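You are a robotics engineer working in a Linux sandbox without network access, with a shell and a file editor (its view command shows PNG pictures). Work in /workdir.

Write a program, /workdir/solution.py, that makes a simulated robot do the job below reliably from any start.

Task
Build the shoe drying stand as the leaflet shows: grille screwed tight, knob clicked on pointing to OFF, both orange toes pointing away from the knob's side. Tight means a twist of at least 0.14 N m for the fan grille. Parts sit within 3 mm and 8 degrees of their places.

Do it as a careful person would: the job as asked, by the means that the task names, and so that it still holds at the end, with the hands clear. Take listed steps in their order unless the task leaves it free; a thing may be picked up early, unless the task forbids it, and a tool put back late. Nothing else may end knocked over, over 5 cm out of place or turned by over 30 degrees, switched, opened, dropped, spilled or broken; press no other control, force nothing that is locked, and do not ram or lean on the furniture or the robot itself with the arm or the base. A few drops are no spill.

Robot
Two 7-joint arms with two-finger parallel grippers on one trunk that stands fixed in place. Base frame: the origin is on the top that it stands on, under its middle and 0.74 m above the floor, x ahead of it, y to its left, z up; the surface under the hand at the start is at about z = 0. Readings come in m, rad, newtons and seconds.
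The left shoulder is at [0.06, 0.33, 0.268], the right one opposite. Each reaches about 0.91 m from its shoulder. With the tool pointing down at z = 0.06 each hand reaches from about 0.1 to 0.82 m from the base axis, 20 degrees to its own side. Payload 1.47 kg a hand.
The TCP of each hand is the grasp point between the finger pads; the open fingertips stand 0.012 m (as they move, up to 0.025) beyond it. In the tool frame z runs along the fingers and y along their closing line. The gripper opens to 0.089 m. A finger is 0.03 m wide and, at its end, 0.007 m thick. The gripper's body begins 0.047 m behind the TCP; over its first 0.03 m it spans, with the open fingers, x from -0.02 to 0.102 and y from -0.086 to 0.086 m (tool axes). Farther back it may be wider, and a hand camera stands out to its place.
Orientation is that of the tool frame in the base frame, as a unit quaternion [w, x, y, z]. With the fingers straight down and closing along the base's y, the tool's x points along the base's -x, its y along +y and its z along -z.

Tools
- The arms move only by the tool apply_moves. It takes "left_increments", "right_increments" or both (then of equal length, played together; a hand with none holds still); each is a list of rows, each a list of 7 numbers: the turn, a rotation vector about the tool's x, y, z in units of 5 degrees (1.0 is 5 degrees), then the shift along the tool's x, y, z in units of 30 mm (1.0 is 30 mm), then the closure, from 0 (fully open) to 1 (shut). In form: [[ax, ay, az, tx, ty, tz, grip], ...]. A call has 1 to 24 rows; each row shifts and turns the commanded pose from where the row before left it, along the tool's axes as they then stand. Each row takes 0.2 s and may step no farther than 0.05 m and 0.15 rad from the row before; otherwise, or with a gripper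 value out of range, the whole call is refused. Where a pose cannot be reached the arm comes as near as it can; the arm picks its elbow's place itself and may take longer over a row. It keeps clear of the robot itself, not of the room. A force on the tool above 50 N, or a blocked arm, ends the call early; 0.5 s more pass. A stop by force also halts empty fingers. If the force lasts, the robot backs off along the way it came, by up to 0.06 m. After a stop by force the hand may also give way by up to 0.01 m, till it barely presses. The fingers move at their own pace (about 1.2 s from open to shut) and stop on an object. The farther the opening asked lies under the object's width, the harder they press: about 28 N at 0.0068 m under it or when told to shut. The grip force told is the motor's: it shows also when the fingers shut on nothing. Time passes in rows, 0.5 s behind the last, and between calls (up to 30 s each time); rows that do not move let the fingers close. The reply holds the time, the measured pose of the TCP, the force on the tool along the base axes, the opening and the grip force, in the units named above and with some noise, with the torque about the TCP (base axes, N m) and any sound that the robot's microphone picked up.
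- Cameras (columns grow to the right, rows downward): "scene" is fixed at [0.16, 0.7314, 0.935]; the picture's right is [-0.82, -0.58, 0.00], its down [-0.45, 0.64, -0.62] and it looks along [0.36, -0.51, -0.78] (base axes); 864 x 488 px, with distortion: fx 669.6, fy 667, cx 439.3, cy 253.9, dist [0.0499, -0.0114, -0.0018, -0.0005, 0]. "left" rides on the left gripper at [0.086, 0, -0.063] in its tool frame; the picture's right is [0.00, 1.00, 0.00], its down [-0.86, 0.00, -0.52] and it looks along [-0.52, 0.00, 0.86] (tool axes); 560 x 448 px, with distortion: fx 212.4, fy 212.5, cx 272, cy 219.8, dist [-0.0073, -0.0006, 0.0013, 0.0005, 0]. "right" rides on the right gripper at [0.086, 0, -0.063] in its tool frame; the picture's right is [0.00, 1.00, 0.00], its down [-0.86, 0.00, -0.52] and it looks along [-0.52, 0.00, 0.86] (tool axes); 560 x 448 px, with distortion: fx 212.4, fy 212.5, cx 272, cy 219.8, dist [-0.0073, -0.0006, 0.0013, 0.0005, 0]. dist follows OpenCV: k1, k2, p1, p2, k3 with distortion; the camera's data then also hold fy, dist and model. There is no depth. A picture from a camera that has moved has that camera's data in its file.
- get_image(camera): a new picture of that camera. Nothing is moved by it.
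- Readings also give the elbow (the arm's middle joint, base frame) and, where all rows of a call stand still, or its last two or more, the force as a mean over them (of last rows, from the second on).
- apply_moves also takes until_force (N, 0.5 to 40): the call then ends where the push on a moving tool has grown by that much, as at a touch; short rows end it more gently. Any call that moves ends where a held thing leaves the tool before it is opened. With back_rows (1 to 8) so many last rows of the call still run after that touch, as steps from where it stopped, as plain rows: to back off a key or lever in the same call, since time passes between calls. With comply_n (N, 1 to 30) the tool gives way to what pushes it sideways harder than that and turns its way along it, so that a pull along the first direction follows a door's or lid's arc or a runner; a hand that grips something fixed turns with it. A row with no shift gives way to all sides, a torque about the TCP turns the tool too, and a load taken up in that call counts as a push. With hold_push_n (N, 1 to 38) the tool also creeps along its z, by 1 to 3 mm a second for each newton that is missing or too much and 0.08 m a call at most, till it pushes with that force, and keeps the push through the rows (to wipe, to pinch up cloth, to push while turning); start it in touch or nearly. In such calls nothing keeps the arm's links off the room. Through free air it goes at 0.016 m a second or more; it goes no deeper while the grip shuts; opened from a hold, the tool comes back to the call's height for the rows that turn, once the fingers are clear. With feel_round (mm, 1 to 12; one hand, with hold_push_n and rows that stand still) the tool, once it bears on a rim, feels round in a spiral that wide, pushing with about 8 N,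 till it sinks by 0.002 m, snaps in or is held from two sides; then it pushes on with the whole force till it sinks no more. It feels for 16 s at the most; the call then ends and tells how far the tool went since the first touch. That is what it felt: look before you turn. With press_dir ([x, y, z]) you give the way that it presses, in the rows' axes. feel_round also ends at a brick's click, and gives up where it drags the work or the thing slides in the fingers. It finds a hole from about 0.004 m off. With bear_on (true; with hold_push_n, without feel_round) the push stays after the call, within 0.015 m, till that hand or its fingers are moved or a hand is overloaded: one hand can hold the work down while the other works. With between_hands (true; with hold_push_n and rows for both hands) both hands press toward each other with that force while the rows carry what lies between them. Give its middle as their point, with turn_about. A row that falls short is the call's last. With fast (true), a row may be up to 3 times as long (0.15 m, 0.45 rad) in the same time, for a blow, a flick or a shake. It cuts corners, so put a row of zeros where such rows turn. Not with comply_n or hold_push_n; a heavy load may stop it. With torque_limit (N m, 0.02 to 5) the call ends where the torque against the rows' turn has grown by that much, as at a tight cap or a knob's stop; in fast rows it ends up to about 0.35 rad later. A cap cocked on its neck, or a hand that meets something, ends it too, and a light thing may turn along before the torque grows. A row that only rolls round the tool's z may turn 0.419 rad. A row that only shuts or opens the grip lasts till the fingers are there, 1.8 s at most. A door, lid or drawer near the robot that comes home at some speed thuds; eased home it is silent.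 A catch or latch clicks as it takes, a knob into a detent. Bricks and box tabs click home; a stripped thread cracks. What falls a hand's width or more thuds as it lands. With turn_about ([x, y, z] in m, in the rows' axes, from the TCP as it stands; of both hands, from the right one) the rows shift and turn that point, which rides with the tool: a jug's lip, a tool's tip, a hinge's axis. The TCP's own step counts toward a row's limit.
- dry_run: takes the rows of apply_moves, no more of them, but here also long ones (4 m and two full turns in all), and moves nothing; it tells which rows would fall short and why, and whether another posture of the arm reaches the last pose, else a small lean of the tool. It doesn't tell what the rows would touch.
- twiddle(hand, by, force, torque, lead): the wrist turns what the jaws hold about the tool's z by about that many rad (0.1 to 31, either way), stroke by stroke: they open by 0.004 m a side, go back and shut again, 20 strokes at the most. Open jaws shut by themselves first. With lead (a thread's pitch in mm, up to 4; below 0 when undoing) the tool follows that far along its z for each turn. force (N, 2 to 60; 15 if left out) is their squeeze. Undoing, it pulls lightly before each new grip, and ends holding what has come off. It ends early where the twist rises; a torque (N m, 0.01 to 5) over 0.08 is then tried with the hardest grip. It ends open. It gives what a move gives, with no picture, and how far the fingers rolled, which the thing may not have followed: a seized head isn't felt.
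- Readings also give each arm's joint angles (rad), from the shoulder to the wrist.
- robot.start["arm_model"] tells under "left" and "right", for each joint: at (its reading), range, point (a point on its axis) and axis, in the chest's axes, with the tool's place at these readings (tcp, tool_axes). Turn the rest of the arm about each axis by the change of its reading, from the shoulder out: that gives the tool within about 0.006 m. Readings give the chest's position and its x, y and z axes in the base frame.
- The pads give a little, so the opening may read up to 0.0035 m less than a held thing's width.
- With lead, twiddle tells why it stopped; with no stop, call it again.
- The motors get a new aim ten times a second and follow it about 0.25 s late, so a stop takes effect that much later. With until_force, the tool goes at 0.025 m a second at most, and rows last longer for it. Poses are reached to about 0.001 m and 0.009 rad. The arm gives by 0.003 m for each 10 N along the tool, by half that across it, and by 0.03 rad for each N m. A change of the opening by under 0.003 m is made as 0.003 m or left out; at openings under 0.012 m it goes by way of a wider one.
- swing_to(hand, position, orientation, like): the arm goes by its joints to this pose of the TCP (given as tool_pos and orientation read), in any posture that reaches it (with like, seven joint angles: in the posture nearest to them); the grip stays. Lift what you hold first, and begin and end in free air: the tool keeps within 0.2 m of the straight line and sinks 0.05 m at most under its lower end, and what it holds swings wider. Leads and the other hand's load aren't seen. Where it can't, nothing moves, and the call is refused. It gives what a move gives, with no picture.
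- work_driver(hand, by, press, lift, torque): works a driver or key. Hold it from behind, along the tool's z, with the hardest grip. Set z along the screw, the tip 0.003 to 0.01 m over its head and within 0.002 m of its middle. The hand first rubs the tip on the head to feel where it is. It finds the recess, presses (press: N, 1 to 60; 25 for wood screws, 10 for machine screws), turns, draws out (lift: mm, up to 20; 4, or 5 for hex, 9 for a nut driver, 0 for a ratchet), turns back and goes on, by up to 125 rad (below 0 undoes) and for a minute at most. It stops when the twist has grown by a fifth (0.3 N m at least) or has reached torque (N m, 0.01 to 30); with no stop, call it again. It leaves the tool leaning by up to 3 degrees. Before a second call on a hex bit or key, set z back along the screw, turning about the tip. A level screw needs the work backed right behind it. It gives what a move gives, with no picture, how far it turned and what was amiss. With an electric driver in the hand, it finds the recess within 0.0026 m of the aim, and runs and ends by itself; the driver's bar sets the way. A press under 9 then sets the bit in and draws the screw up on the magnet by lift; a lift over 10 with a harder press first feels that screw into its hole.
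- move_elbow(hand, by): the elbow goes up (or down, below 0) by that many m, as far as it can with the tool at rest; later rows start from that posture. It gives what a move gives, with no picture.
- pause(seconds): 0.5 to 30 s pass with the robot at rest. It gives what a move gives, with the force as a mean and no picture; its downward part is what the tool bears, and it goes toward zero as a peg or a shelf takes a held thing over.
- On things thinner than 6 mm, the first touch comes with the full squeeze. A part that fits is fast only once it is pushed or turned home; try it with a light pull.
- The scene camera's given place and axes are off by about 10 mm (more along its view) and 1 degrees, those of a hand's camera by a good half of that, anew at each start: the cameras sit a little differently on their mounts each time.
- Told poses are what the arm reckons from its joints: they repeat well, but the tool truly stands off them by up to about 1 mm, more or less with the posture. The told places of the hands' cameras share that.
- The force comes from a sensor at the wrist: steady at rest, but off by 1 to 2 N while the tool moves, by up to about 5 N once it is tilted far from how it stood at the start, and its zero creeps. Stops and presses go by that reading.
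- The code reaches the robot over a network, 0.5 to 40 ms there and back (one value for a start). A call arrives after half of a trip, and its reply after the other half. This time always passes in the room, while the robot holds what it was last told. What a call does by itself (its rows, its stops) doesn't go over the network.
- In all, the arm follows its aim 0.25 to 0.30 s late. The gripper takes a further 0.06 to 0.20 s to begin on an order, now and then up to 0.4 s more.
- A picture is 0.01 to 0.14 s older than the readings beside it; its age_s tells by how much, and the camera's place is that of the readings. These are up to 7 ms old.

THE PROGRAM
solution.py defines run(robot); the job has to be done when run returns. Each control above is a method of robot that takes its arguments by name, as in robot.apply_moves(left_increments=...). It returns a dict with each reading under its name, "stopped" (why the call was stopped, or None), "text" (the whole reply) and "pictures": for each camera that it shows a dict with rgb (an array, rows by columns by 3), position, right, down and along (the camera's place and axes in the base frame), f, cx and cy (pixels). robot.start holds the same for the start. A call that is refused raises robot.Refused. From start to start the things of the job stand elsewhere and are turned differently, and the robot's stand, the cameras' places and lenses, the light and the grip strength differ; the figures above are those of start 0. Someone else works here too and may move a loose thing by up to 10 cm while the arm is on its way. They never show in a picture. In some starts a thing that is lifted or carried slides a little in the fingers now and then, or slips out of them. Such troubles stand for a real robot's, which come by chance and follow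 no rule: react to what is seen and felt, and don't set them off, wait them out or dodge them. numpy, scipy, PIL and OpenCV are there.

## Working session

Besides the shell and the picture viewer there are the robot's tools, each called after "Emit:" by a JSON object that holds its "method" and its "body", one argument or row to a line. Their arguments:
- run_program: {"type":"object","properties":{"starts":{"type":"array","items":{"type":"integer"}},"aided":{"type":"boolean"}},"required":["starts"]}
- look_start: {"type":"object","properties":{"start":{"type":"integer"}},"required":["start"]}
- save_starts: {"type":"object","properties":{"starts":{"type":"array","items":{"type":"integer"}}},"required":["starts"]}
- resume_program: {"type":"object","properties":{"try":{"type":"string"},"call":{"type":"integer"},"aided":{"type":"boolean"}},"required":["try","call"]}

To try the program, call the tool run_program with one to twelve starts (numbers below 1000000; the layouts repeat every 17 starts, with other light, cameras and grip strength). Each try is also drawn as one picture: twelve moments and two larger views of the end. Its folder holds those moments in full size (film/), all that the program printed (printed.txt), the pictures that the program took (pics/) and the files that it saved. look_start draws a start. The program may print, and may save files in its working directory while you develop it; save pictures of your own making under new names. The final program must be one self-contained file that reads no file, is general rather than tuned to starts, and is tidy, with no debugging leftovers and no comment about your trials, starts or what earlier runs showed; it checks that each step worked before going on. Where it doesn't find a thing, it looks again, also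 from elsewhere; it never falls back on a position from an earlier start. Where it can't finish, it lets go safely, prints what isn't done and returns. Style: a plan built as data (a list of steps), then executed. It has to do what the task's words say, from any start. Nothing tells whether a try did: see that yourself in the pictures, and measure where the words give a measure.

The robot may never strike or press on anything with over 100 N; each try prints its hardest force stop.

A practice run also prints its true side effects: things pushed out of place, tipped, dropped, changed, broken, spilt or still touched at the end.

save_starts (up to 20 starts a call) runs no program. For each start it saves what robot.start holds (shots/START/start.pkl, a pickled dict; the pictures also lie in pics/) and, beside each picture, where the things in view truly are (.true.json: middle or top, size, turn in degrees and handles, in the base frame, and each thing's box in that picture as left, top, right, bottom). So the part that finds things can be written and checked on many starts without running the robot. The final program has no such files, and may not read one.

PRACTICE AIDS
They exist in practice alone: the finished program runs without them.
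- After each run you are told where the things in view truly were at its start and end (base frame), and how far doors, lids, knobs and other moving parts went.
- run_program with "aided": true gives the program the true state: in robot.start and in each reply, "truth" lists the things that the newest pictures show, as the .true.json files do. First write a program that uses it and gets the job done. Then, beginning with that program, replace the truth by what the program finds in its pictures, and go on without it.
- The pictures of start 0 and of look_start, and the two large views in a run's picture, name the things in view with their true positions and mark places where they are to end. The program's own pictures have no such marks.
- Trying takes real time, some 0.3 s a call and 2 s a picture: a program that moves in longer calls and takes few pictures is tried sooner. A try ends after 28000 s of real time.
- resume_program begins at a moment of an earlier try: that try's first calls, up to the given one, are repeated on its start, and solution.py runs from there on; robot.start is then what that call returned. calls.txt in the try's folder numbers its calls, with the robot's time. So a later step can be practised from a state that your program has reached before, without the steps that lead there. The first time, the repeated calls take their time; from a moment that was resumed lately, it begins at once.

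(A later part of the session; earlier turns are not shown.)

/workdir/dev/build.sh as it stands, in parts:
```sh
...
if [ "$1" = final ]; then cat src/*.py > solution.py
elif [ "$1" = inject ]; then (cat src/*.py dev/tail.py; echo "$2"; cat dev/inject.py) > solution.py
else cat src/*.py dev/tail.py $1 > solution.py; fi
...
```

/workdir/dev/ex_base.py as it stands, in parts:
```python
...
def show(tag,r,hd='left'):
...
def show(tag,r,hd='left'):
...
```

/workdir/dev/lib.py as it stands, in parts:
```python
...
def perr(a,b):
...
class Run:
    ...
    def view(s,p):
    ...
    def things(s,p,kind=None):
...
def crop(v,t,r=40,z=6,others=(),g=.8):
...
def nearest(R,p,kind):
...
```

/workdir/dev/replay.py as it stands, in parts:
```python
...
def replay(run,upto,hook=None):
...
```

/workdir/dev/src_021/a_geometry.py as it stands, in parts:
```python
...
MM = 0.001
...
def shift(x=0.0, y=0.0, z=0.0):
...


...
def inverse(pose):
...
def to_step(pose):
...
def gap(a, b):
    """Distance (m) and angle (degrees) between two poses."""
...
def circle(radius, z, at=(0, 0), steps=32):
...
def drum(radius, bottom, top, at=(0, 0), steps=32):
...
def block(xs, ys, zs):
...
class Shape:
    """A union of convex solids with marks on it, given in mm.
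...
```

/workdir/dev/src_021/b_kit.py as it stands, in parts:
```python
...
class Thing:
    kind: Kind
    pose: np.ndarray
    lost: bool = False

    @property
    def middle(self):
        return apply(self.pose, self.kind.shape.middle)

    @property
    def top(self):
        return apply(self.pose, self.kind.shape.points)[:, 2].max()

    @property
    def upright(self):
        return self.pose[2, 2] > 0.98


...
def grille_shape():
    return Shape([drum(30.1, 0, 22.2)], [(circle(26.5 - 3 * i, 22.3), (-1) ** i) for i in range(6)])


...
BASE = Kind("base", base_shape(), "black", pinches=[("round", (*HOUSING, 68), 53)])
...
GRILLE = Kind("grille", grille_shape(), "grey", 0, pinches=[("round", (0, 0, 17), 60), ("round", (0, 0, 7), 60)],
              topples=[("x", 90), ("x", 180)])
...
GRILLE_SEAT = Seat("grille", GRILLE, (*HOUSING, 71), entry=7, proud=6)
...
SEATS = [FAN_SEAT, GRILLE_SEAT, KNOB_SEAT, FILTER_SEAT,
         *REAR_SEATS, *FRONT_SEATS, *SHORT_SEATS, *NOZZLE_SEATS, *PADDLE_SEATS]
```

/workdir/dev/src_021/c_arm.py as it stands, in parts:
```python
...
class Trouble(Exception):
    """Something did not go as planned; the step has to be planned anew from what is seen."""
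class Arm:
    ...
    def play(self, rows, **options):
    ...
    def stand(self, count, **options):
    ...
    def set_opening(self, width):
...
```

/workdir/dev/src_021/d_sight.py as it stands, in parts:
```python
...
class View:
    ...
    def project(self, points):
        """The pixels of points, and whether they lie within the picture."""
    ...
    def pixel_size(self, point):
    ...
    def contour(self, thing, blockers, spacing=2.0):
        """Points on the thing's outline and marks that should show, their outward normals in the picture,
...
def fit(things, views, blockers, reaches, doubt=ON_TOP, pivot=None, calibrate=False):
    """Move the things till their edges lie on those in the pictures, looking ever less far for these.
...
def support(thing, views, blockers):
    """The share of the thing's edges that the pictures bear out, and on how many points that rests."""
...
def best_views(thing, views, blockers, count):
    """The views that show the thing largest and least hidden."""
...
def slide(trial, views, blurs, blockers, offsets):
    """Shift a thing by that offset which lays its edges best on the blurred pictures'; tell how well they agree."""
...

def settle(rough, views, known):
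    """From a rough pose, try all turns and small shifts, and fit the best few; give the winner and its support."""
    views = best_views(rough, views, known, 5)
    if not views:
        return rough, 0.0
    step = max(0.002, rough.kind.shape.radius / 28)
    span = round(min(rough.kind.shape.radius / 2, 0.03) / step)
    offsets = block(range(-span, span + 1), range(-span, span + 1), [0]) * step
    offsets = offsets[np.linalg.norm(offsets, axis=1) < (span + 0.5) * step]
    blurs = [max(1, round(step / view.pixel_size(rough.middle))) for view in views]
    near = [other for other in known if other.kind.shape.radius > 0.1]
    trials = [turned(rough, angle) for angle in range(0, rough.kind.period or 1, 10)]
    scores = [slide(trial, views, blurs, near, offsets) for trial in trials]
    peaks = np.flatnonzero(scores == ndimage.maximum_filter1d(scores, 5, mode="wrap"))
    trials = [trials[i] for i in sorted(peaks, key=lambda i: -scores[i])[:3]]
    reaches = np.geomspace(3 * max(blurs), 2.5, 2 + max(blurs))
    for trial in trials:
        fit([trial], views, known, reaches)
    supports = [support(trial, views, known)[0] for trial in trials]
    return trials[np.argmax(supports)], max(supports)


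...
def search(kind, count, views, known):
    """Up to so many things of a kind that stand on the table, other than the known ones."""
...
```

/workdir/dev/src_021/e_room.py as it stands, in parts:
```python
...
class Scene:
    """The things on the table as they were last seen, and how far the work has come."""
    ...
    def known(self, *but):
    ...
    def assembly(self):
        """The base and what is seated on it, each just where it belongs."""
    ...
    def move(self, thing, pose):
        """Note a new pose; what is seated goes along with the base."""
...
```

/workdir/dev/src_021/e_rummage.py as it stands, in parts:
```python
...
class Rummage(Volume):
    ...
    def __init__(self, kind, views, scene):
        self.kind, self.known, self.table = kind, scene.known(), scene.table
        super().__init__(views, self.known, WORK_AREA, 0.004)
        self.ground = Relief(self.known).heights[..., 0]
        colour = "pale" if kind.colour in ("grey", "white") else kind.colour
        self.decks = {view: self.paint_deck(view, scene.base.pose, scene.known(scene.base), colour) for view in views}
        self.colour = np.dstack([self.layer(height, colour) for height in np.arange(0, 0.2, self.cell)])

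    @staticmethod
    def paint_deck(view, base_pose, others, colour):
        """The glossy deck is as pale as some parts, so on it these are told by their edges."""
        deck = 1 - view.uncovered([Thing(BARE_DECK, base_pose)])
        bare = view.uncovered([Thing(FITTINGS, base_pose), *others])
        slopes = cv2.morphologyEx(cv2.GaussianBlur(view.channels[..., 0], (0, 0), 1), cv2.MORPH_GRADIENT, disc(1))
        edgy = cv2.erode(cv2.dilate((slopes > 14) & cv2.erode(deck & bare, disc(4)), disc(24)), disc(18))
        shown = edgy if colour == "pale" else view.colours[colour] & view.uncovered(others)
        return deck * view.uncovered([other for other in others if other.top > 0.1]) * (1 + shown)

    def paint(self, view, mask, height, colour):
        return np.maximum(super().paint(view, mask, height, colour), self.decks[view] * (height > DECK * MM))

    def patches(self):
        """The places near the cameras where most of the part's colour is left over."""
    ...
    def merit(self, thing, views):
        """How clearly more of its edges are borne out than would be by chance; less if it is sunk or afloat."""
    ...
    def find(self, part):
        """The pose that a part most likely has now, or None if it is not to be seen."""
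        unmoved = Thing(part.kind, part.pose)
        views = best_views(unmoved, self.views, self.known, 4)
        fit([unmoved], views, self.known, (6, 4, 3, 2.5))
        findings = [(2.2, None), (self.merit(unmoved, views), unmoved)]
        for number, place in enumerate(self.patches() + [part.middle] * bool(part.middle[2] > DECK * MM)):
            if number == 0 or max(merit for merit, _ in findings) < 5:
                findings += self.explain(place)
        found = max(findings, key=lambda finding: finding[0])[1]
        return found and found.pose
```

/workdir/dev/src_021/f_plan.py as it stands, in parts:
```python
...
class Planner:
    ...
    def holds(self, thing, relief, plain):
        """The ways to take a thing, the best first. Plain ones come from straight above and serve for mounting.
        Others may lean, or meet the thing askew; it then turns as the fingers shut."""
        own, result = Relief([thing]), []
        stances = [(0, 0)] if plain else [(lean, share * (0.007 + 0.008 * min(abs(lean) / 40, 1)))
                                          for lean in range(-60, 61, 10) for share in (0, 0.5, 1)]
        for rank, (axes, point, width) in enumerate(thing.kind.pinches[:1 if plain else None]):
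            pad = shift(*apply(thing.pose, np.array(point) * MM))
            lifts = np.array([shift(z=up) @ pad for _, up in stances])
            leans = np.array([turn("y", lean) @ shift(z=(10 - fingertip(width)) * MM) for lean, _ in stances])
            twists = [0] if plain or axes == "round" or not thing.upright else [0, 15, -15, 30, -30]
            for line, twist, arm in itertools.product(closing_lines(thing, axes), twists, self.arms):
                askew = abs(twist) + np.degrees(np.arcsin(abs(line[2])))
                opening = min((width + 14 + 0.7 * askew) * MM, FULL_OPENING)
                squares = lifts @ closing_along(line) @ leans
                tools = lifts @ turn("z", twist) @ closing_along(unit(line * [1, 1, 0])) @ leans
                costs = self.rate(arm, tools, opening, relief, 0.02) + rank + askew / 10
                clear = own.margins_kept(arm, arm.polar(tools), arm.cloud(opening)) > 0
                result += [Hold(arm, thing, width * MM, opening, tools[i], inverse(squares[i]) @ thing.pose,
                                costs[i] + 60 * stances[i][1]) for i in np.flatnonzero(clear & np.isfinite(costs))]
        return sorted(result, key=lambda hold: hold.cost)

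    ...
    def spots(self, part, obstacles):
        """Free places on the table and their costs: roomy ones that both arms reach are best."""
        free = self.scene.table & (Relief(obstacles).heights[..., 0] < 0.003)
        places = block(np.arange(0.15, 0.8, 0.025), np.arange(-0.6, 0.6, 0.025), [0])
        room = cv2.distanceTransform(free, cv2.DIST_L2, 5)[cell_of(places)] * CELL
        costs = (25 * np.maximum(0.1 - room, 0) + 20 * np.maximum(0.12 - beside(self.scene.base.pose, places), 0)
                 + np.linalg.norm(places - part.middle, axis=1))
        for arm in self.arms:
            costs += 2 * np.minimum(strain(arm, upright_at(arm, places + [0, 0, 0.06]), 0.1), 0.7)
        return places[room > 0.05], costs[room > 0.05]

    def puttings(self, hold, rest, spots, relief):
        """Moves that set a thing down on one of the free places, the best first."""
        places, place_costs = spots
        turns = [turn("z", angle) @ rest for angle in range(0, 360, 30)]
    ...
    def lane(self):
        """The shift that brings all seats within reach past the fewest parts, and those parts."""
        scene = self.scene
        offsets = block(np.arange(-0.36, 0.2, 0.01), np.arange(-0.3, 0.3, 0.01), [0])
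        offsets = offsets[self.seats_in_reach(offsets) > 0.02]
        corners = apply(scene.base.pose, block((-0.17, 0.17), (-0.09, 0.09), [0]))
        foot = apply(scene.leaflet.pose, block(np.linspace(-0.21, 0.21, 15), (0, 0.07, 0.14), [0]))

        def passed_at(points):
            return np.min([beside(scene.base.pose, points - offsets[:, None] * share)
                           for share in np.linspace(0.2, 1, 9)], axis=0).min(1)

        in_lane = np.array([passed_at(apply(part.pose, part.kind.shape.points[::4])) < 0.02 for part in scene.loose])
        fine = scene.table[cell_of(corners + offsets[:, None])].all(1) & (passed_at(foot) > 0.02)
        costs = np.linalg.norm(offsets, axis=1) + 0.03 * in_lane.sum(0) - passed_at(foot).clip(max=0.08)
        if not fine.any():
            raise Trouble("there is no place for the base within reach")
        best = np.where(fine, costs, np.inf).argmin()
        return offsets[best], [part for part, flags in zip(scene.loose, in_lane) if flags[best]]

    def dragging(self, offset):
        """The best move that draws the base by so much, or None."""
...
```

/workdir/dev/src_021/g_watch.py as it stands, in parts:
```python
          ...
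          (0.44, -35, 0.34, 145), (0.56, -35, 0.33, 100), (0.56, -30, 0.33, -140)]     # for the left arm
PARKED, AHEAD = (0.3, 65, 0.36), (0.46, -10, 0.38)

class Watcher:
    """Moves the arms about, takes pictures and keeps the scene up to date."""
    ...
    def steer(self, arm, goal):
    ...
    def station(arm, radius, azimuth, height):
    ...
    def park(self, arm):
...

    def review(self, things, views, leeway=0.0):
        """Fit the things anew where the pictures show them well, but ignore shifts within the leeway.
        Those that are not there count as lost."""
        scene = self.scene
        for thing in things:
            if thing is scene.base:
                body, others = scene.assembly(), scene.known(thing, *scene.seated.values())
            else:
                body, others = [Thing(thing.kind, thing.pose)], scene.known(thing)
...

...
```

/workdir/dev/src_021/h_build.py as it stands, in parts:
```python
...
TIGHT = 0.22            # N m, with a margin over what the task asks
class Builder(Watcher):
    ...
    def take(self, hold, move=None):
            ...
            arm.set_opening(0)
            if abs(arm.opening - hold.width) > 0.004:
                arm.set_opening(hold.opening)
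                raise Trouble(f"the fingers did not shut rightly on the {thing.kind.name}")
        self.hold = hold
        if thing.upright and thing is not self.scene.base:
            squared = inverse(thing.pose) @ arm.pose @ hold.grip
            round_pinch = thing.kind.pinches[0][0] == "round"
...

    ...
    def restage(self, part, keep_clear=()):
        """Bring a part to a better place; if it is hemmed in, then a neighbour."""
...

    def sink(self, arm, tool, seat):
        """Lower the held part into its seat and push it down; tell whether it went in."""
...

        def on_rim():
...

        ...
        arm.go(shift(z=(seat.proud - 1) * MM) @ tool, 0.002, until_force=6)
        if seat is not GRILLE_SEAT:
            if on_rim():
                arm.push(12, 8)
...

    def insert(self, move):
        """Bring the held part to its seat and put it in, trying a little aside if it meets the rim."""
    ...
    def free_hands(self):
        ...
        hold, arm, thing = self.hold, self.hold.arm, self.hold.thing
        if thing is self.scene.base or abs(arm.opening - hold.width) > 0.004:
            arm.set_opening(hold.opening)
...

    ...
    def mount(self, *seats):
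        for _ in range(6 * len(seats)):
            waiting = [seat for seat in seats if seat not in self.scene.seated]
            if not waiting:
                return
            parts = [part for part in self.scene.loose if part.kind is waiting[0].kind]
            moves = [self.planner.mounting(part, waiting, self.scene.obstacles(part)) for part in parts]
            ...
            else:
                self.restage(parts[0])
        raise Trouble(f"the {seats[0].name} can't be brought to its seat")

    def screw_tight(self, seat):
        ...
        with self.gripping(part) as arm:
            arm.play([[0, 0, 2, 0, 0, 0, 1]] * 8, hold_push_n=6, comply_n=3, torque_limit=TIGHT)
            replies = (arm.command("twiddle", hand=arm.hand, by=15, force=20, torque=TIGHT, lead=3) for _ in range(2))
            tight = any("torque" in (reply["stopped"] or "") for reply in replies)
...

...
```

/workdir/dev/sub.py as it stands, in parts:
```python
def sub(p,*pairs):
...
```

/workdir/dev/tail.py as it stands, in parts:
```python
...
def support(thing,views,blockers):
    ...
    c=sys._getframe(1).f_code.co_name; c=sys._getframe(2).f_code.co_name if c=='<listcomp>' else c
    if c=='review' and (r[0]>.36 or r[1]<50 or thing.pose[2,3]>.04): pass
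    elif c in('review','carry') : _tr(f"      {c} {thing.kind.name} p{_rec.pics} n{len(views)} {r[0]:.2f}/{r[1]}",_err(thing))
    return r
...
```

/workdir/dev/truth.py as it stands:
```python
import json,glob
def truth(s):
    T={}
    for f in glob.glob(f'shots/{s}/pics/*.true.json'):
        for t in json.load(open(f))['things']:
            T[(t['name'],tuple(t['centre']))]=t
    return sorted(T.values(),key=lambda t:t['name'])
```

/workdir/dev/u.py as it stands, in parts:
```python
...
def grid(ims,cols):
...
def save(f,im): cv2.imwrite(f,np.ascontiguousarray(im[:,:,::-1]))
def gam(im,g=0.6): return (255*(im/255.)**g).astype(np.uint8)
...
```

View /workdir/dev/o.png

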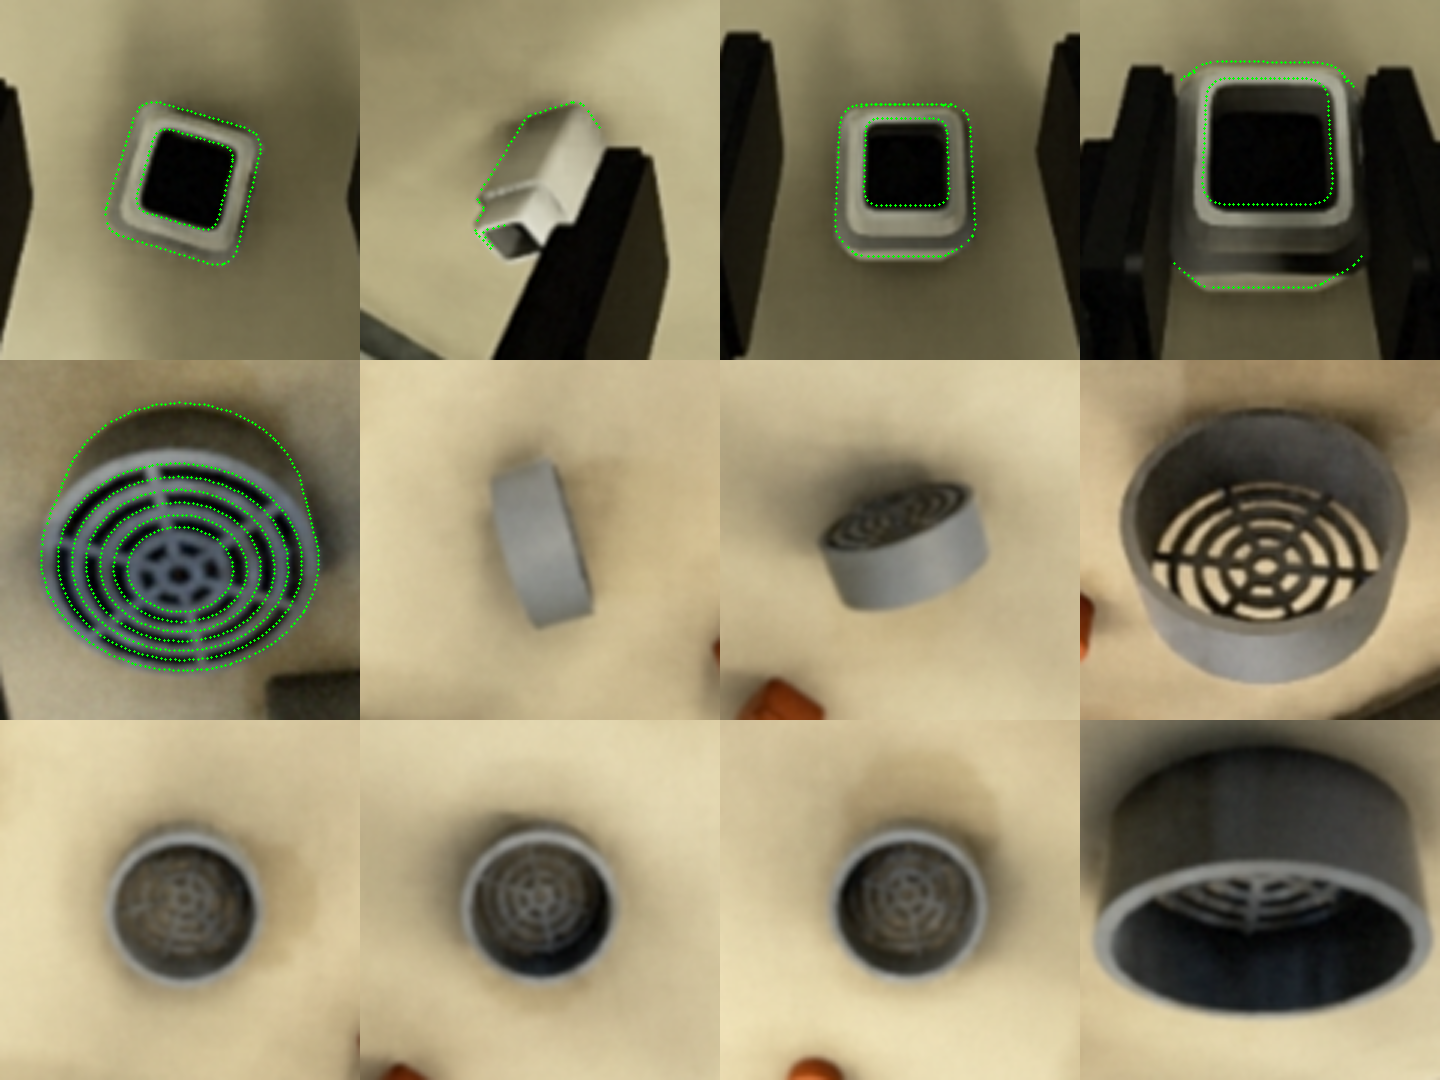

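```bash
cd /workdir && cat > dev/t.py <<'E'
import sys;sys.path.insert(0,'dev')
from lib import *
R=Run('021_start16');v=R.view(53);t0=nearest(R,53,GRILLE)
ims=[]
for d in [(0,0),(2,0),(-2,0),(0,2),(0,-2),(3,-3),(4,4),(-4,4),(1.2,-1.6)]:
    t=Thing(GRILLE,shift(d[0]*MM,d[1]*MM)@t0.pose)
    fit([t],[v],[t],(8,6,4,3,2),pivot=shift(*t.middle));print(d,perr(t,t0),support(t,[v],[]))
ims.append(crop(v,t,60,7))
t=Thing(GRILLE,t0.pose);fit([t],[v],[t],(4,3,2,2),doubt=np.array([.01,.01,.01,0,0,0]));print((t.pose-t0.pose)[:3,3]*1000,support(t,[v],[]));ims.append(crop(v,t,60,7))
u.save('dev/o.png',u.grid(ims,2))
print({h:to_step(c.correction)*[1e3,1e3,1e3,57,57,57] for h,c in R.cams.items()})
E
python dev/t.py | cut -c1-600; grep -h "review " runs/02[01]*/trace.txt runs/019*/trace.txt | awk '{print $2,$3,$4,$5,$6,$7,$8,$9,$10}' | sort | head -70
```

```text
(0, 0) [-0.67 -0.59  0.  ] (np.float64(0.6646441598384828), 624)
(2, 0) [-0.63 -0.61  0.  ] (np.float64(0.66452246202064), 624)
(-2, 0) [-0.7  -0.58  0.  ] (np.float64(0.6641898325289448), 624)
(0, 2) [-0.67 -0.57  0.  ] (np.float64(0.6667230270083174), 624)
(0, -2) [-0.66 -0.61  0.  ] (np.float64(0.6660114939600562), 624)
(3, -3) [ 3.81 -3.3   0.  ] (np.float64(0.1778068068853595), 625)
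(4, 4) [4.12 3.93 0.  ] (np.float64(0.28434281965260033), 647)
(-4, 4) [-4.44  4.69  0.  ] (np.float64(0.294579167928444), 631)
(1.2, -1.6) [-0.65 -0.61  0.  ] (np.float64(0.664606599255524), 624)
[0.09 0.43 1.94] (np.float64(0.7801334336086313), 634)
{'left': array([-2.01, -0.05,  3.45, -0.05, -0.02,  0.01]), 'right': array([ 1.64,  2.79, -5.04,  0.51, -0.15,  0.3 ])}
base p19 n1 0.28/596 err=[ 1.3 -59.6 -0. ]
base p19 n1 0.31/384 err=[ 1.4 -1.1 0. ]
base p23 n4 0.24/2489 err=[ 1.2 -58.9 -0. ]
base p289 n4 0.36/671 err=[2. 6. 0.] yaw=0.3 tilt=0
base p375 n1 0.18/318 err=[ 3.6 12.3 0. ]
base p40 n1 0.34/182 err=[ 1. -1.4 0. ]
base p49 n1 0.35/154 err=[-0.9 -0.1 0. ] yaw=0.1
base p74 n1 0.35/122 err=[ 1.1 -0.3 0. ]
fan wheel p100 n5 0.10/195 err=[ 23. -22.9 -10.7]
fan wheel p19 n1 0.02/145 err=[48.6 68.2 0.1] yaw=0
fan wheel p23 n4 0.02/324 err=[49.9 70.8 0.1] yaw=0
fan wheel p40 n4 0.00/197 err=[-52.8 139.9 -8.9] yaw=0
fan wheel p52 n5 0.01/241 err=[ -0.7 307.6 -51.9]
fan wheel p53 n4 0.00/254 err=[67.2 24.3 0.1] yaw=0
fan wheel p54 n5 0.01/294 err=[-56.7 137.9 -8.9] yaw=0
fan wheel p55 n1 0.27/108 err=[10.9 13.2 -6.4] yaw=0
fan wheel p59 n4 0.34/214 err=[11. 12.8 -6.4] yaw=0
fan wheel p73 n5 0.31/168 err=[10.5 13.1 -6.4] yaw=0
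fan wheel p82 n1 0.05/132 err=[ 24.4 -21.8 -10.7]
fan wheel p86 n4 0.06/244 err=[ 24.1 -22.2 -10.7]
grille p135 n1 0.28/616 err=[-0.6 -0.8 0.1] yaw=0 tilt=180
grille p139 n4 0.35/1480 err=[ 0.2 -0.6 0.1] yaw=0
grille p143 n1 0.33/631 err=[-3.6 -0. 0.1] yaw=0 tilt=90
grille p145 n1 0.15/617 err=[-2.5 -4.1 0.1] yaw=0 tilt=0
grille p149 n4 0.30/1479 err=[-3.3 -5. 0.1] yaw=0 tilt=0
grille p15 n1 0.16/581 err=[-0.1 0.2 0.1] yaw=0 tilt=0
grille p155 n3 0.00/518 err=[ -82.7 -214. -18.9] yaw=0
grille p169 n5 0.00/737 err=[ -85.4 -214.6 -18.9] yaw=0
grille p181 n2 0.00/145 err=[ -82.8 -216.4 -18.9] yaw=0
grille p19 n1 0.02/651 err=[-20.7 -66.1 0.1] yaw=0 tilt=0
grille p23 n4 0.02/1540 err=[-22.1 -64.4 0.1] yaw=0 tilt=0
grille p40 n4 0.33/1283 err=[ 2.1 -6.9 0.1] yaw=0
grille p43 n1 0.35/138     
grille p53 n1 0.27/625 err=[ 1.2 -1.6 0.1] yaw=0
grille p54 n5 0.28/1210 err=[ 2.2 -7.1 0.1] yaw=0
grille p57 n1 0.26/644 err=[0.5 0.6 0.1] yaw=0 tilt=90
grille p57 n4 0.03/1462 err=[27.4 46.9 0.1] yaw=0 tilt=180
grille p61 n1 0.26/640 err=[ 0.3 -0.8 0.1] yaw=0
grille p62 n1 0.25/642 err=[0.2 0.7 0.1] yaw=0 tilt=90
grille p63 n4 0.09/1331 err=[13.6 14.9 0.1] yaw=0 tilt=180
grille p66 n1 0.28/646 err=[ 1.7 -1.1 0.1] yaw=0
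grille p71 n1 0.24/633 err=[ 1.5 -1.2 0.1] yaw=0
grille p76 n1 0.30/646 err=[ 2. -1.2 0.1] yaw=0
grille p77 n1 0.36/71 err=[ 1.6 -3.4 0.1] yaw=0
grille p81 n1 0.26/634 err=[ 0.9 -1.2 0.1] yaw=0
grille p86 n1 0.30/649 err=[ 1.9 -1.4 0.1] yaw=0
grille p86 n1 0.30/680 err=[1.8 1. 0.1] yaw=0 tilt=90
long duct p109 n3 0.01/144 err=[ 30.1 213.1 -51.6]
long duct p123 n5 0.00/326 err=[ 28. 223.3 -51.6]
long duct p123 n5 0.20/300 err=[-199.8 -162.3 4.1] yaw=26.2
long duct p127 n2 0.04/147 err=[ 25.8 224.7 -51.6]
long duct p131 n2 0.00/95 err=[ 25.4 224.8 -51.6]
long duct p143 n4 0.00/504 err=[ 25.8 225.1 -51.6]
long duct p147 n3 0.01/233 err=[ 24.5 226.1 -51.6]
long duct p169 n5 0.00/323 err=[ 25.3 225.7 -51.6]
long duct p173 n2 0.04/144 err=[ 26.4 226.2 -51.6]
long duct p177 n2 0.00/92 err=[ 26.2 224.6 -51.6]
long duct p189 n4 0.00/507 err=[ 25.2 224.4 -51.6]
long duct p193 n3 0.01/227 err=[ 28.6 229.7 -51.6]
long duct p215 n5 0.00/321 err=[ 27.5 224.5 -51.6]
long duct p219 n2 0.03/142 err=[ 24.6 226.8 -51.6]
long duct p223 n2 0.00/94 err=[ 25.9 224.9 -51.6]
long duct p235 n4 0.00/498 err=[ 24.8 223.1 -51.6]
long duct p239 n3 0.01/235 err=[ 24.1 222.9 -51.6]
long duct p261 n5 0.00/322 err=[ 28.8 223.4 -51.6]
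long duct p265 n2 0.04/140 err=[ 26. 226.4 -51.6]
long duct p269 n2 0.00/95 err=[ 25.6 225.1 -51.6]
long duct p281 n4 0.00/499 err=[ 24.7 224.8 -51.6]
long duct p284 n1 0.33/161 err=[-3.4 4.4 0.1] yaw=18.3
long duct p285 n1 0.24/224 err=[-3.5 5. 0.1] yaw=17.9
```

View /workdir/dev/o.png

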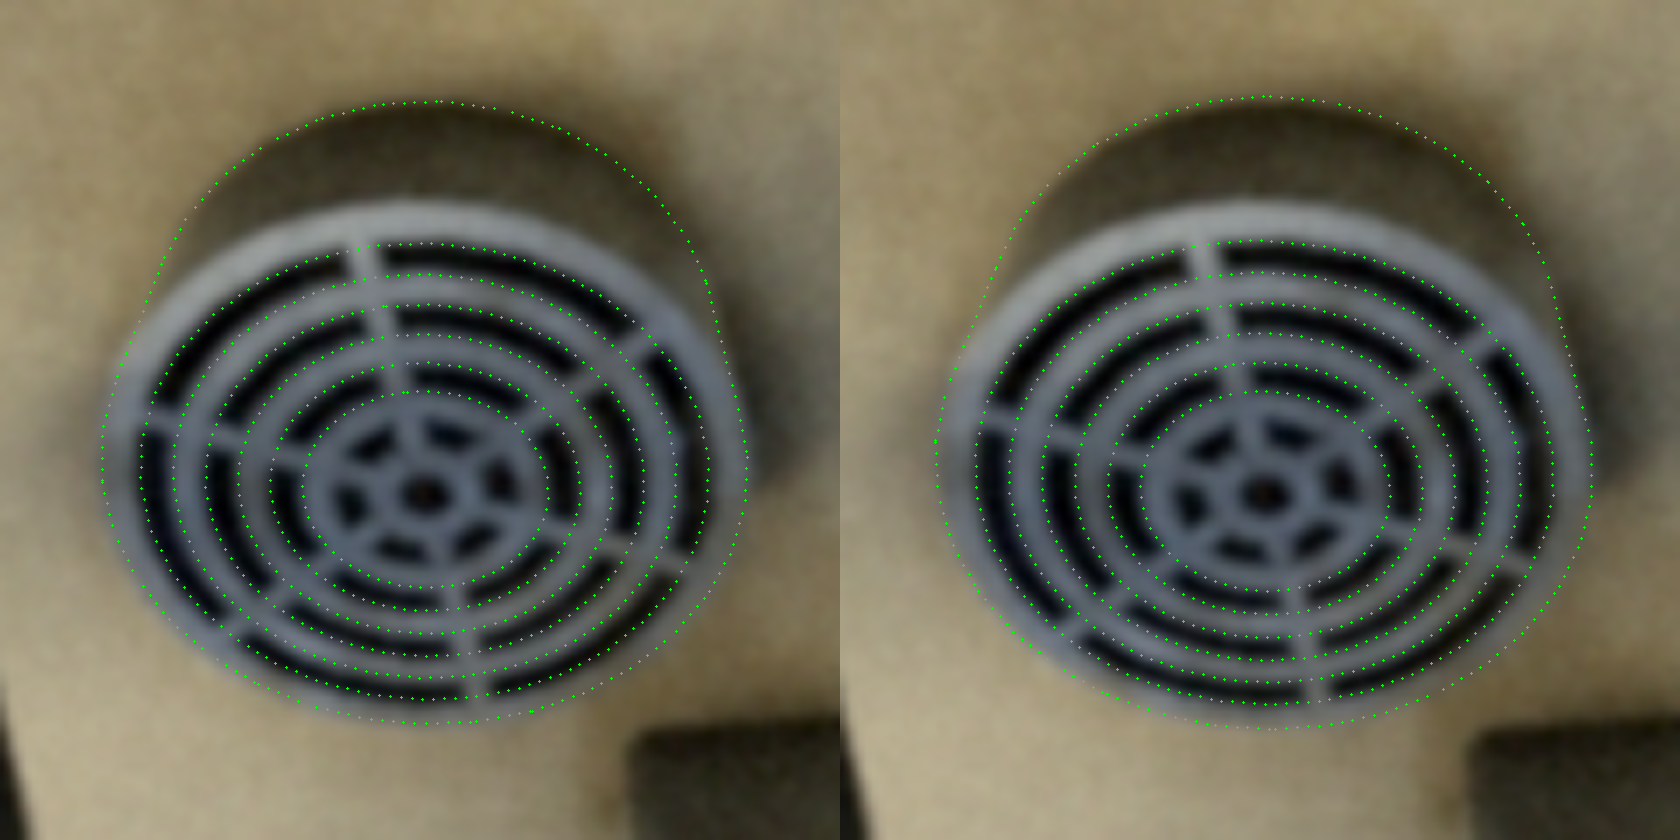

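```bash
cd /workdir && grep "review grille" runs/02[01]*/trace.txt runs/019*/trace.txt | grep "tilt=0" | cut -c1-140; grep -n "grille" runs/021_start16/trace.txt | head -8 | cut -c1-160; cat dev/replay.py
```

```text
runs/020_start12/trace.txt:      review grille p40 n4 0.33/1283 err=[ 2.1 -6.9  0.1] yaw=0 tilt=0
runs/020_start12/trace.txt:      review grille p54 n5 0.28/1210 err=[ 2.2 -7.1  0.1] yaw=0 tilt=0
runs/020_start12/trace.txt:      review grille p77 n1 0.36/71 err=[ 1.6 -3.4  0.1] yaw=0 tilt=0
runs/020_start12/trace.txt:      review grille p145 n1 0.15/617 err=[-2.5 -4.1  0.1] yaw=0 tilt=0
runs/020_start12/trace.txt:      review grille p149 n4 0.30/1479 err=[-3.3 -5.   0.1] yaw=0 tilt=0
runs/021_start16/trace.txt:      review grille p53 n1 0.27/625 err=[ 1.2 -1.6  0.1] yaw=0 tilt=0
runs/019_start3/trace.txt:      review grille p15 n1 0.16/581 err=[-0.1  0.2  0.1] yaw=0 tilt=0
runs/019_start8/trace.txt:      review grille p19 n1 0.02/651 err=[-20.7 -66.1   0.1] yaw=0 tilt=0
runs/019_start8/trace.txt:      review grille p23 n4 0.02/1540 err=[-22.1 -64.4   0.1] yaw=0 tilt=0
50:TAKE #232 t=378.5 grille right [ 0.53 20.38  0.03 -0.   -0.   39.62] cost 0.2
53:      review grille p53 n1 0.27/625 err=[ 1.2 -1.6  0.1] yaw=0 tilt=0
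54:!!! TROUBLE #243 p53 the grille is not where it was
56:TAKE #252 t=412.0 grille left [  0.68 -43.57   0.03   0.    -0.   103.57] cost 0.5
58:  INSERT grille [  0.54 -26.75   0.1   -0.19   0.17  14.66] home z=0.0994
61:    gauge grille p61 4.6 sup=0.79 err=[-0.  -0.  -1.3] yaw=0 tilt=0
62:TAKE #274 t=449.0 grille left [  0.54 -26.89   0.1   -0.     0.   -63.11] cost 0.5
66:    gauge grille p64 -0.4 sup=0.81 err=[ 0.3  0.1 -0.3] yaw=0 tilt=0
"""replay(run, upto_pic, hook): run that try's program on its recorded replies"""
import sys,glob,pickle,os,cv2,numpy as np
class Done(BaseException): pass
class Fake:
    class Refused(Exception): pass
    def __init__(s,d,upto):
        s.d=d;s.start,s.L=pickle.load(open(d+'/rec.pkl','rb'));s.i=0;s.p=0;s.upto=upto
        s.files=[f for f in sorted(glob.glob(d+'/pics/*.png'),key=lambda f:int(f.split('/')[-1].split('_')[0])) if not f.split('/')[-1].startswith('000')]
    def __getattr__(s,name):
        def call(**kw):
            if s.p>=s.upto: raise Done
            n,k,r=s.L[s.i];s.i+=1;assert n==name,(s.i,n,name)
            if isinstance(r,str): raise s.Refused(r)
            if n=='get_image':
                r=dict(r);c=k['camera'];r['pictures']={c:{**r['pictures'][c],'rgb':cv2.imread(s.files[s.p])[:,:,::-1]}};s.p+=1
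            return r
        return call
def replay(run,upto,hook=None):
    d=glob.glob(f'/workdir/runs/{run}')[0];G={};exec(open(d+'/solution.py').read(),G);f=Fake(d,upto);G['_rec']=G['_Rec'](f)
    if hook: hook(G,f)
    os.chdir('/tmp')
    try: G['_run'](G['_rec'])
    except Done: pass
    os.chdir('/workdir');return G,G['_B'][0]
```

```bash
cd /workdir && cat > dev/t.py <<'E'
import sys;sys.path.insert(0,'dev')
from lib import *
from replay import replay
ims=[]
for run,p in (('021_start16',53),('019_start3',15)):
    def hook(G,f):
        rv=G['Watcher'].review
        def r(s,things,views,*a,**k):
            if f.p==p:
                for t in things:
                    if t.kind.name=='grille': print('before',G['_err'](t)); ims.append(crop(views[0],t,70,4))
            rv(s,things,views,*a,**k)
        G['Watcher'].review=r
        fs=G['Watcher'].get_bearings
        def g(s):
            fs(s);print([(t.kind.name,G['_err'](t)) for t in s.scene.known() if t.kind.name in('grille','fan wheel','knob')])
        G['Watcher'].get_bearings=g
    replay(run,p,hook)
u.save('dev/o.png',u.grid(ims,2))
E
python dev/t.py | cut -c1-600; sed -n 1,49p runs/021_start16/trace.txt | grep TAKE | cut -c1-120
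```

```text
[('knob', 'err=[ 0.6 -0.9  0. ] yaw=-0.4 tilt=0'), ('grille', 'err=[ 0.7 -0.6  0.1] yaw=0 tilt=0'), ('fan wheel', 'err=[ 1.1 -1.3  0.1] yaw=0 tilt=0')]
Trouble at 'lay out the parts that are hard to get at': the left arm stopped in row 2 (left hand): the held thing left the tool
before err=[ 2.9 -2.7  0.1] yaw=0 tilt=0
Trouble at 'set the grille on the housing': the grille is not where it was
[('knob', 'err=[-0.4 -0.2  0. ] yaw=0.6 tilt=0'), ('grille', 'err=[-0.5  1.3  0.1] yaw=0 tilt=0'), ('fan wheel', 'err=[-0.6  1.5  0.1] yaw=0 tilt=0')]
before err=[-0.5  1.3  0.1] yaw=0 tilt=0
Trouble at 'put the fan wheel on its pin': the grille is not where it was
TAKE #38 t=60.3 knob right [  0.63  36.36   0.03  -7.28 -18.63 -21.36] cost 0.3
TAKE #57 t=94.0 long duct left [  0.52 -20.65   0.08  -0.     0.   -27.3 ] cost 0.0
TAKE #78 t=127.0 base left [  0.66 -24.15   0.08  -0.     0.    -5.85] cost 0.1
TAKE #92 t=155.1 base left [  0.57 -26.14   0.08  -0.     0.    -3.86] cost 0.0
TAKE #103 t=169.8 nozzle right [ 0.56  0.47  0.05 -0.   -0.   44.31] cost 0.0
TAKE #124 t=202.5 paddle right [  0.82   9.98   0.06   1.44 -29.97   2.75] cost 1.9
TAKE #144 t=231.8 filter left [  0.73  -4.43   0.05  -4.56  -8.9  -27.1 ] cost 0.4
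TAKE #167 t=271.8 filter left [  0.73  -4.82   0.05  -4.5   -8.93 -26.72] cost 0.5
TAKE #186 t=307.2 long duct right [  0.86  17.31   0.08 -27.42 -53.37 -27.2 ] cost 3.9
TAKE #208 t=344.6 fan wheel left [  0.4  -28.85   0.05  -0.     0.   -31.15] cost 0.0
```

View /workdir/dev/o.png

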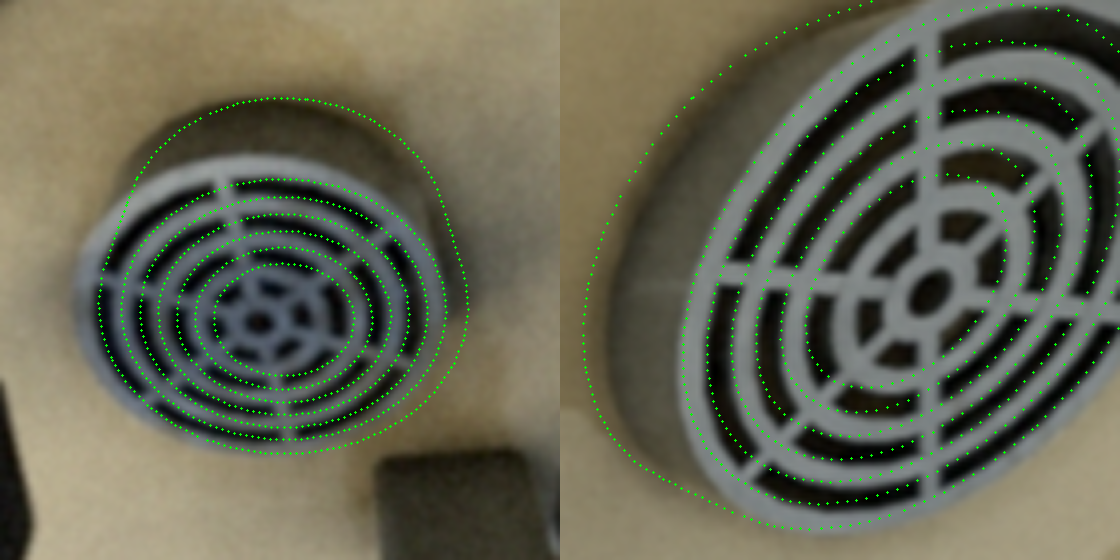

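```bash
cd /workdir && cat > /tmp/e.py <<'E'
import sys;sys.path.insert(0,'/workdir/dev')
from sub import sub
sub('src/b_kit.py',
('''    return Shape([drum(30.1, 0, 22.2)], [(circle(26.5 - 3 * i, 22.3), (-1) ** i) for i in range(6)])''',
'''    rings = [(circle(26.5 - 3 * i, 22.3), (-1) ** i) for i in range(6)]
    return Shape([drum(30.1, 0, 22.2)], rings + [(circle(27, 0)[::-1], 1)])'''))
sub('src/e_rummage.py',
('''(self.merit(unmoved, views), unmoved)]''','''(1.3 * self.merit(unmoved, views), unmoved)]'''))
sub('src/d_sight.py',
('''def settle(rough, views, known):
    """From a rough pose, try all turns and small shifts, and fit the best few; give the winner and its support."""
    views = best_views(rough, views, known, 5)
    if not views:
        return rough, 0.0
    step = max(0.002, rough.kind.shape.radius / 28)
    span = round(min(rough.kind.shape.radius / 2, 0.03) / step)
    offsets = block(range(-span, span + 1), range(-span, span + 1), [0]) * step
    offsets = offsets[np.linalg.norm(offsets, axis=1) < (span + 0.5) * step]
    blurs = [max(1, round(step / view.pixel_size(rough.middle))) for view in views]
''','''def shifts_to_try(thing, views, farthest):
    """Level shifts on a grid that suits the thing's size, and for each view the blur that suits the grid."""
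    step = max(0.002, thing.kind.shape.radius / 28)
    span = round(min(thing.kind.shape.radius / 2, farthest) / step)
    offsets = block(range(-span, span + 1), range(-span, span + 1), [0]) * step
    return (offsets[np.linalg.norm(offsets, axis=1) < (span + 0.5) * step],
            [max(1, round(step / view.pixel_size(thing.middle))) for view in views])


def settle(rough, views, known):
    """From a rough pose, try all turns and small shifts, and fit the best few; give the winner and its support."""
    views = best_views(rough, views, known, 5)
    if not views:
        return rough, 0.0
    offsets, blurs = shifts_to_try(rough, views, 0.03)
'''))
sub('src/g_watch.py',
('''        scene = self.scene
        for thing in things:
            if thing is scene.base:
                body, others = scene.assembly(), scene.known(thing, *scene.seated.values())
            else:
                body, others = [Thing(thing.kind, thing.pose)], scene.known(thing)
            shown = best_views(body[0], views, others, 5)
            if shown:
                fit(body, shown, body + others, (8, 6, 4, 3, 2), pivot=shift(*thing.middle))
                shares, counts = np.transpose([support(piece, shown, body + others) for piece in body])
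                if counts.sum() > 50 and shares @ counts / counts.sum() < (0.45 if thing.lost else 0.3):
                    thing.lost = thing.lost or thing not in self.vouched
                elif counts.sum() > 50 and gap(thing.pose, body[0].pose)[0] >= leeway:
                    scene.move(thing, body[0].pose)
''','''        scene = self.scene
        for thing in things:
            others = scene.known(thing, *scene.seated.values()) if thing is scene.base else scene.known(thing)
            shown = best_views(thing, views, others, 5)
            pose, share = self.refit(thing, thing.pose, shown, others)
            if share is None:
                continue
            if share < 0.5:
                trial, (offsets, blurs) = Thing(thing.kind, thing.pose), shifts_to_try(thing, shown, 0.1)
                slide(trial, shown, blurs, others, offsets)
                other_pose, other_share = self.refit(thing, trial.pose, shown, others)
                if (other_share or 0) > share + 0.15:
                    pose, share = other_pose, other_share
            moved = gap(thing.pose, pose)[0]
            if share < (0.45 if thing.lost else 0.3) or (moved > 0.012 and len(shown) == 1):
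                thing.lost = thing.lost or thing not in self.vouched
            elif moved >= leeway or thing.lost:
                scene.move(thing, pose)
'''),
('''    def review(self, things''','''    def refit(self, thing, start, views, others):
        """The pose fitted from a start, and the share of the edges borne out, or None if too few of them show."""
        pieces = self.scene.assembly() if thing is self.scene.base else [thing]
        body = [Thing(piece.kind, start @ inverse(thing.pose) @ piece.pose) for piece in pieces]
        fit(body, views, body + others, (8, 6, 4, 3, 2) if views else (), pivot=shift(*body[0].middle))
        shares, counts = np.transpose([support(piece, views, body + others) for piece in body])
        return body[0].pose, shares @ counts / counts.sum() if counts.sum() > 50 else None

    def review(self, things'''),
('''PARKED, AHEAD = (0.3, 65, 0.36), (0.46, -10, 0.38)''','''PARKED, AHEAD, AT_REST = (0.3, 65, 0.36), (0.46, -10, 0.38), (0.3, 5, 0.4)'''))
sub('src/f_plan.py',
('''    @property
    def cloud(self):
        return np.vstack([self.arm.cloud(self.width)''','''    @property
    def slipped(self):
        return self.arm.opening < self.width - 0.004

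    @property
    def cloud(self):
        return np.vstack([self.arm.cloud(self.width)'''),
('''+ rank + askew / 10''','''+ rank + askew / 10 + abs(twist) / 10'''),
('''Others may lean, or meet the thing askew; it then turns as the fingers shut."""''','''Others may lean, or meet the thing askew; it then may turn as the fingers shut."""'''))
sub('src/h_build.py',
('''            if abs(arm.opening - hold.width) > 0.004:
                arm.set_opening(hold.opening)
                raise Trouble(f"the fingers did not shut rightly on the {thing.kind.name}")
        self.hold = hold
        if thing.upright and thing is not self.scene.base:
''','''            if hold.slipped or arm.opening > hold.opening - 0.01:
                arm.set_opening(hold.opening)
                raise Trouble(f"the fingers did not shut rightly on the {thing.kind.name}")
        self.hold = hold
        if arm.opening > hold.width + 0.004:        # held by its corners, it has not turned
            hold.grip = inverse(arm.pose) @ thing.pose
        elif thing.upright and thing is not self.scene.base:
'''),
('''        if abs(arm.opening - hold.width) > 0.004:
            raise Trouble(f"the {hold.thing.kind.name} slipped out")''','''        if hold.slipped:
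            raise Trouble(f"the {hold.thing.kind.name} slipped out")'''),
('''self.scene.base or abs(arm.opening - hold.width) > 0.004:''','''self.scene.base or hold.slipped:'''),
('''        if seat is not GRILLE_SEAT:
            if on_rim():''','''        if seat is GRILLE_SEAT:
            self.start_thread(arm)
        else:
            if on_rim():'''),
('''    def sink(self, arm, tool, seat):''','''    @staticmethod
    def start_thread(arm):
        """Turn the held part clockwise under a light push, so that its thread takes."""
        arm.play([[0, 0, 2, 0, 0, 0, 1]] * 8, hold_push_n=6, comply_n=3, torque_limit=TIGHT)
        arm.stand(5, hold_push_n=2, comply_n=2)

    def sink(self, arm, tool, seat):'''),
('''            arm.play([[0, 0, 2, 0, 0, 0, 1]] * 8, hold_push_n=6, comply_n=3, torque_limit=TIGHT)
            replies''','''            self.start_thread(arm)
            replies'''),
('''        for _ in range(6 * len(seats)):
            waiting = [seat for seat in seats if seat not in self.scene.seated]
            if not waiting:
                return
            parts''','''        for count in itertools.count():
            waiting = [seat for seat in seats if seat not in self.scene.seated]
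            if not waiting:
                return
            if count > 6 * len(seats):
                raise Trouble(f"the {waiting[0].name} can't be brought to its seat")
            parts'''),
('''                self.restage(parts[0])
        raise Trouble(f"the {seats[0].name} can't be brought to its seat")
''','''                self.restage(parts[0])
'''),
('''        for arm in self.arms:
            self.park(arm)

    def withdraw''','''        for arm in self.arms:
            self.park(arm)
        for arm in self.arms:
            with contextlib.suppress(*self.troubles):
                self.steer(arm, self.station(arm, *AT_REST))

    def withdraw'''))
sub('dev/tail.py',("if c=='review' and (r[0]>.36","if c=='refit' and (r[0]>.36"),("elif c in('review','carry')","elif c in('refit','carry')"))
E
python /tmp/e.py && cat > dev/t.py <<'E'
import sys;sys.path.insert(0,'dev')
from lib import *
# base review on hover pictures: true pose, and poses shifted as if the base had been moved
rng=np.random.default_rng(0)
class W(Watcher):
    def __init__(s,R):
        s.scene=Scene([]);s.vouched=set();s.hold=None
import re
miss=tot=fa=n=0
for run in ('021_start5','021_start9','021_start11','021_start12','021_start15'):
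    R=Run(run);tr=open(R.d+'/trace.txt').read().split('\n');ps=[int(re.search(r' p(\d+)',tr[i+1]).group(1)) for i,l in enumerate(tr) if 'INSERT' in l and 'regauge' in tr[i+1]]
    for p in ps[:9]:
        v=R.view(p);T=R.things(p);b=[t for t in T if t.kind is BASE][0];out=[]
        for d in [(0,0),(.06,0),(-.06,0),(.035,0),(-.09,0),(0,.06),(.04,.04)]:
            w=W(R);sc=w.scene;sc.move(sc.base,b.pose@shift(*d));sc.parts=[]
            for t in T:
                if t.kind is not BASE:
                    seat=[s for s in SEATS if s.kind is t.kind and np.linalg.norm((s.pose(b)-t.pose)[:3,3])<.008]
                    if seat: t=Thing(t.kind,seat[0].pose(sc.base));sc.seated[seat[0]]=t
                    sc.parts.append(t)
            t0=time.time();w.review([sc.base],[v]);out.append(int(sc.base.lost))
        fa+=out[0];n+=1;miss+=6-sum(out[1:]);tot+=6
        if out!=[0]+[1]*6: print(run,p,out)
print('false alarms',fa,n,'missed',miss,tot,time.time()-t0)
E
python dev/t.py
```

```text
021_start5 34 [1, 1, 1, 1, 1, 1, 1]
021_start11 35 [0, 0, 1, 1, 1, 1, 1]
021_start11 39 [0, 0, 1, 0, 1, 1, 1]
021_start12 37 [0, 1, 0, 1, 0, 1, 1]
021_start12 41 [0, 1, 0, 1, 0, 1, 1]
021_start12 48 [0, 1, 0, 1, 1, 1, 1]
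021_start15 31 [0, 0, 1, 1, 1, 1, 1]
021_start15 35 [0, 0, 1, 0, 1, 1, 1]
021_start15 42 [0, 1, 0, 1, 0, 1, 1]
false alarms 1 45 missed 13 270 0.19113850593566895
```

```bash
cd /workdir && cat > dev/t2.py <<'E'
import sys;sys.path.insert(0,'dev')
from lib import *
class W(Watcher):
    def __init__(s,R):
        s.scene=Scene([]);s.vouched=set();s.hold=None
    def refit(s,*a):
        r=Watcher.refit(s,*a);print('   ',(inverse(b.pose)@r[0])[:2,3]*1000,r[1] and round(r[1],2));return r
ims=[]
for run,p,d in (('021_start5',34,(0,0)),('021_start11',39,(.06,0)),('021_start12',41,(-.06,0)),('021_start12',48,(-.06,0)),('021_start15',35,(.035,0)),('021_start15',42,(-.09,0))):
    R=Run(run);v=R.view(p);T=R.things(p);b=[t for t in T if t.kind is BASE][0];print(run,p,d)
    w=W(R);sc=w.scene;sc.move(sc.base,b.pose@shift(*d));sc.parts=[]
    for t in T:
        if t.kind is not BASE:
            seat=[s for s in SEATS if s.kind is t.kind and np.linalg.norm((s.pose(b)-t.pose)[:3,3])<.008]
            if seat: t=Thing(t.kind,seat[0].pose(sc.base));sc.seated[seat[0]]=t
            sc.parts.append(t)
    im=u.gam(v.rgb,.7)
    for t in sc.assembly():
        for q in v.project(v.contour(t,sc.known(sc.base))[0])[0]: cv2.circle(im,tuple(int(x) for x in q),1,(0,255,0),-1)
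    ims.append(im);w.review([sc.base],[v])
u.save('dev/o.png',u.grid(ims,3))
E
python dev/t2.py
```

```text
021_start5 34 (0, 0)
    [0.17 0.29] 0.3
    [0.17 0.29] 0.3
021_start11 39 (0.06, 0)
    [61.82  0.66] 0.37
    [21.53  0.71] 0.49
021_start12 41 (-0.06, 0)
    [-58.99   2.21] 0.33
    [-39.77   2.16] 0.26
021_start12 48 (-0.06, 0)
    [-60.34   2.47] 0.31
    [5.23 8.14] 0.26
021_start15 35 (0.035, 0)
    [34.68 -0.85] 0.43
    [31.79 -0.83] 0.43
021_start15 42 (-0.09, 0)
    [-91.65   4.47] 0.33
    [-0.97 -7.55] 0.22
```

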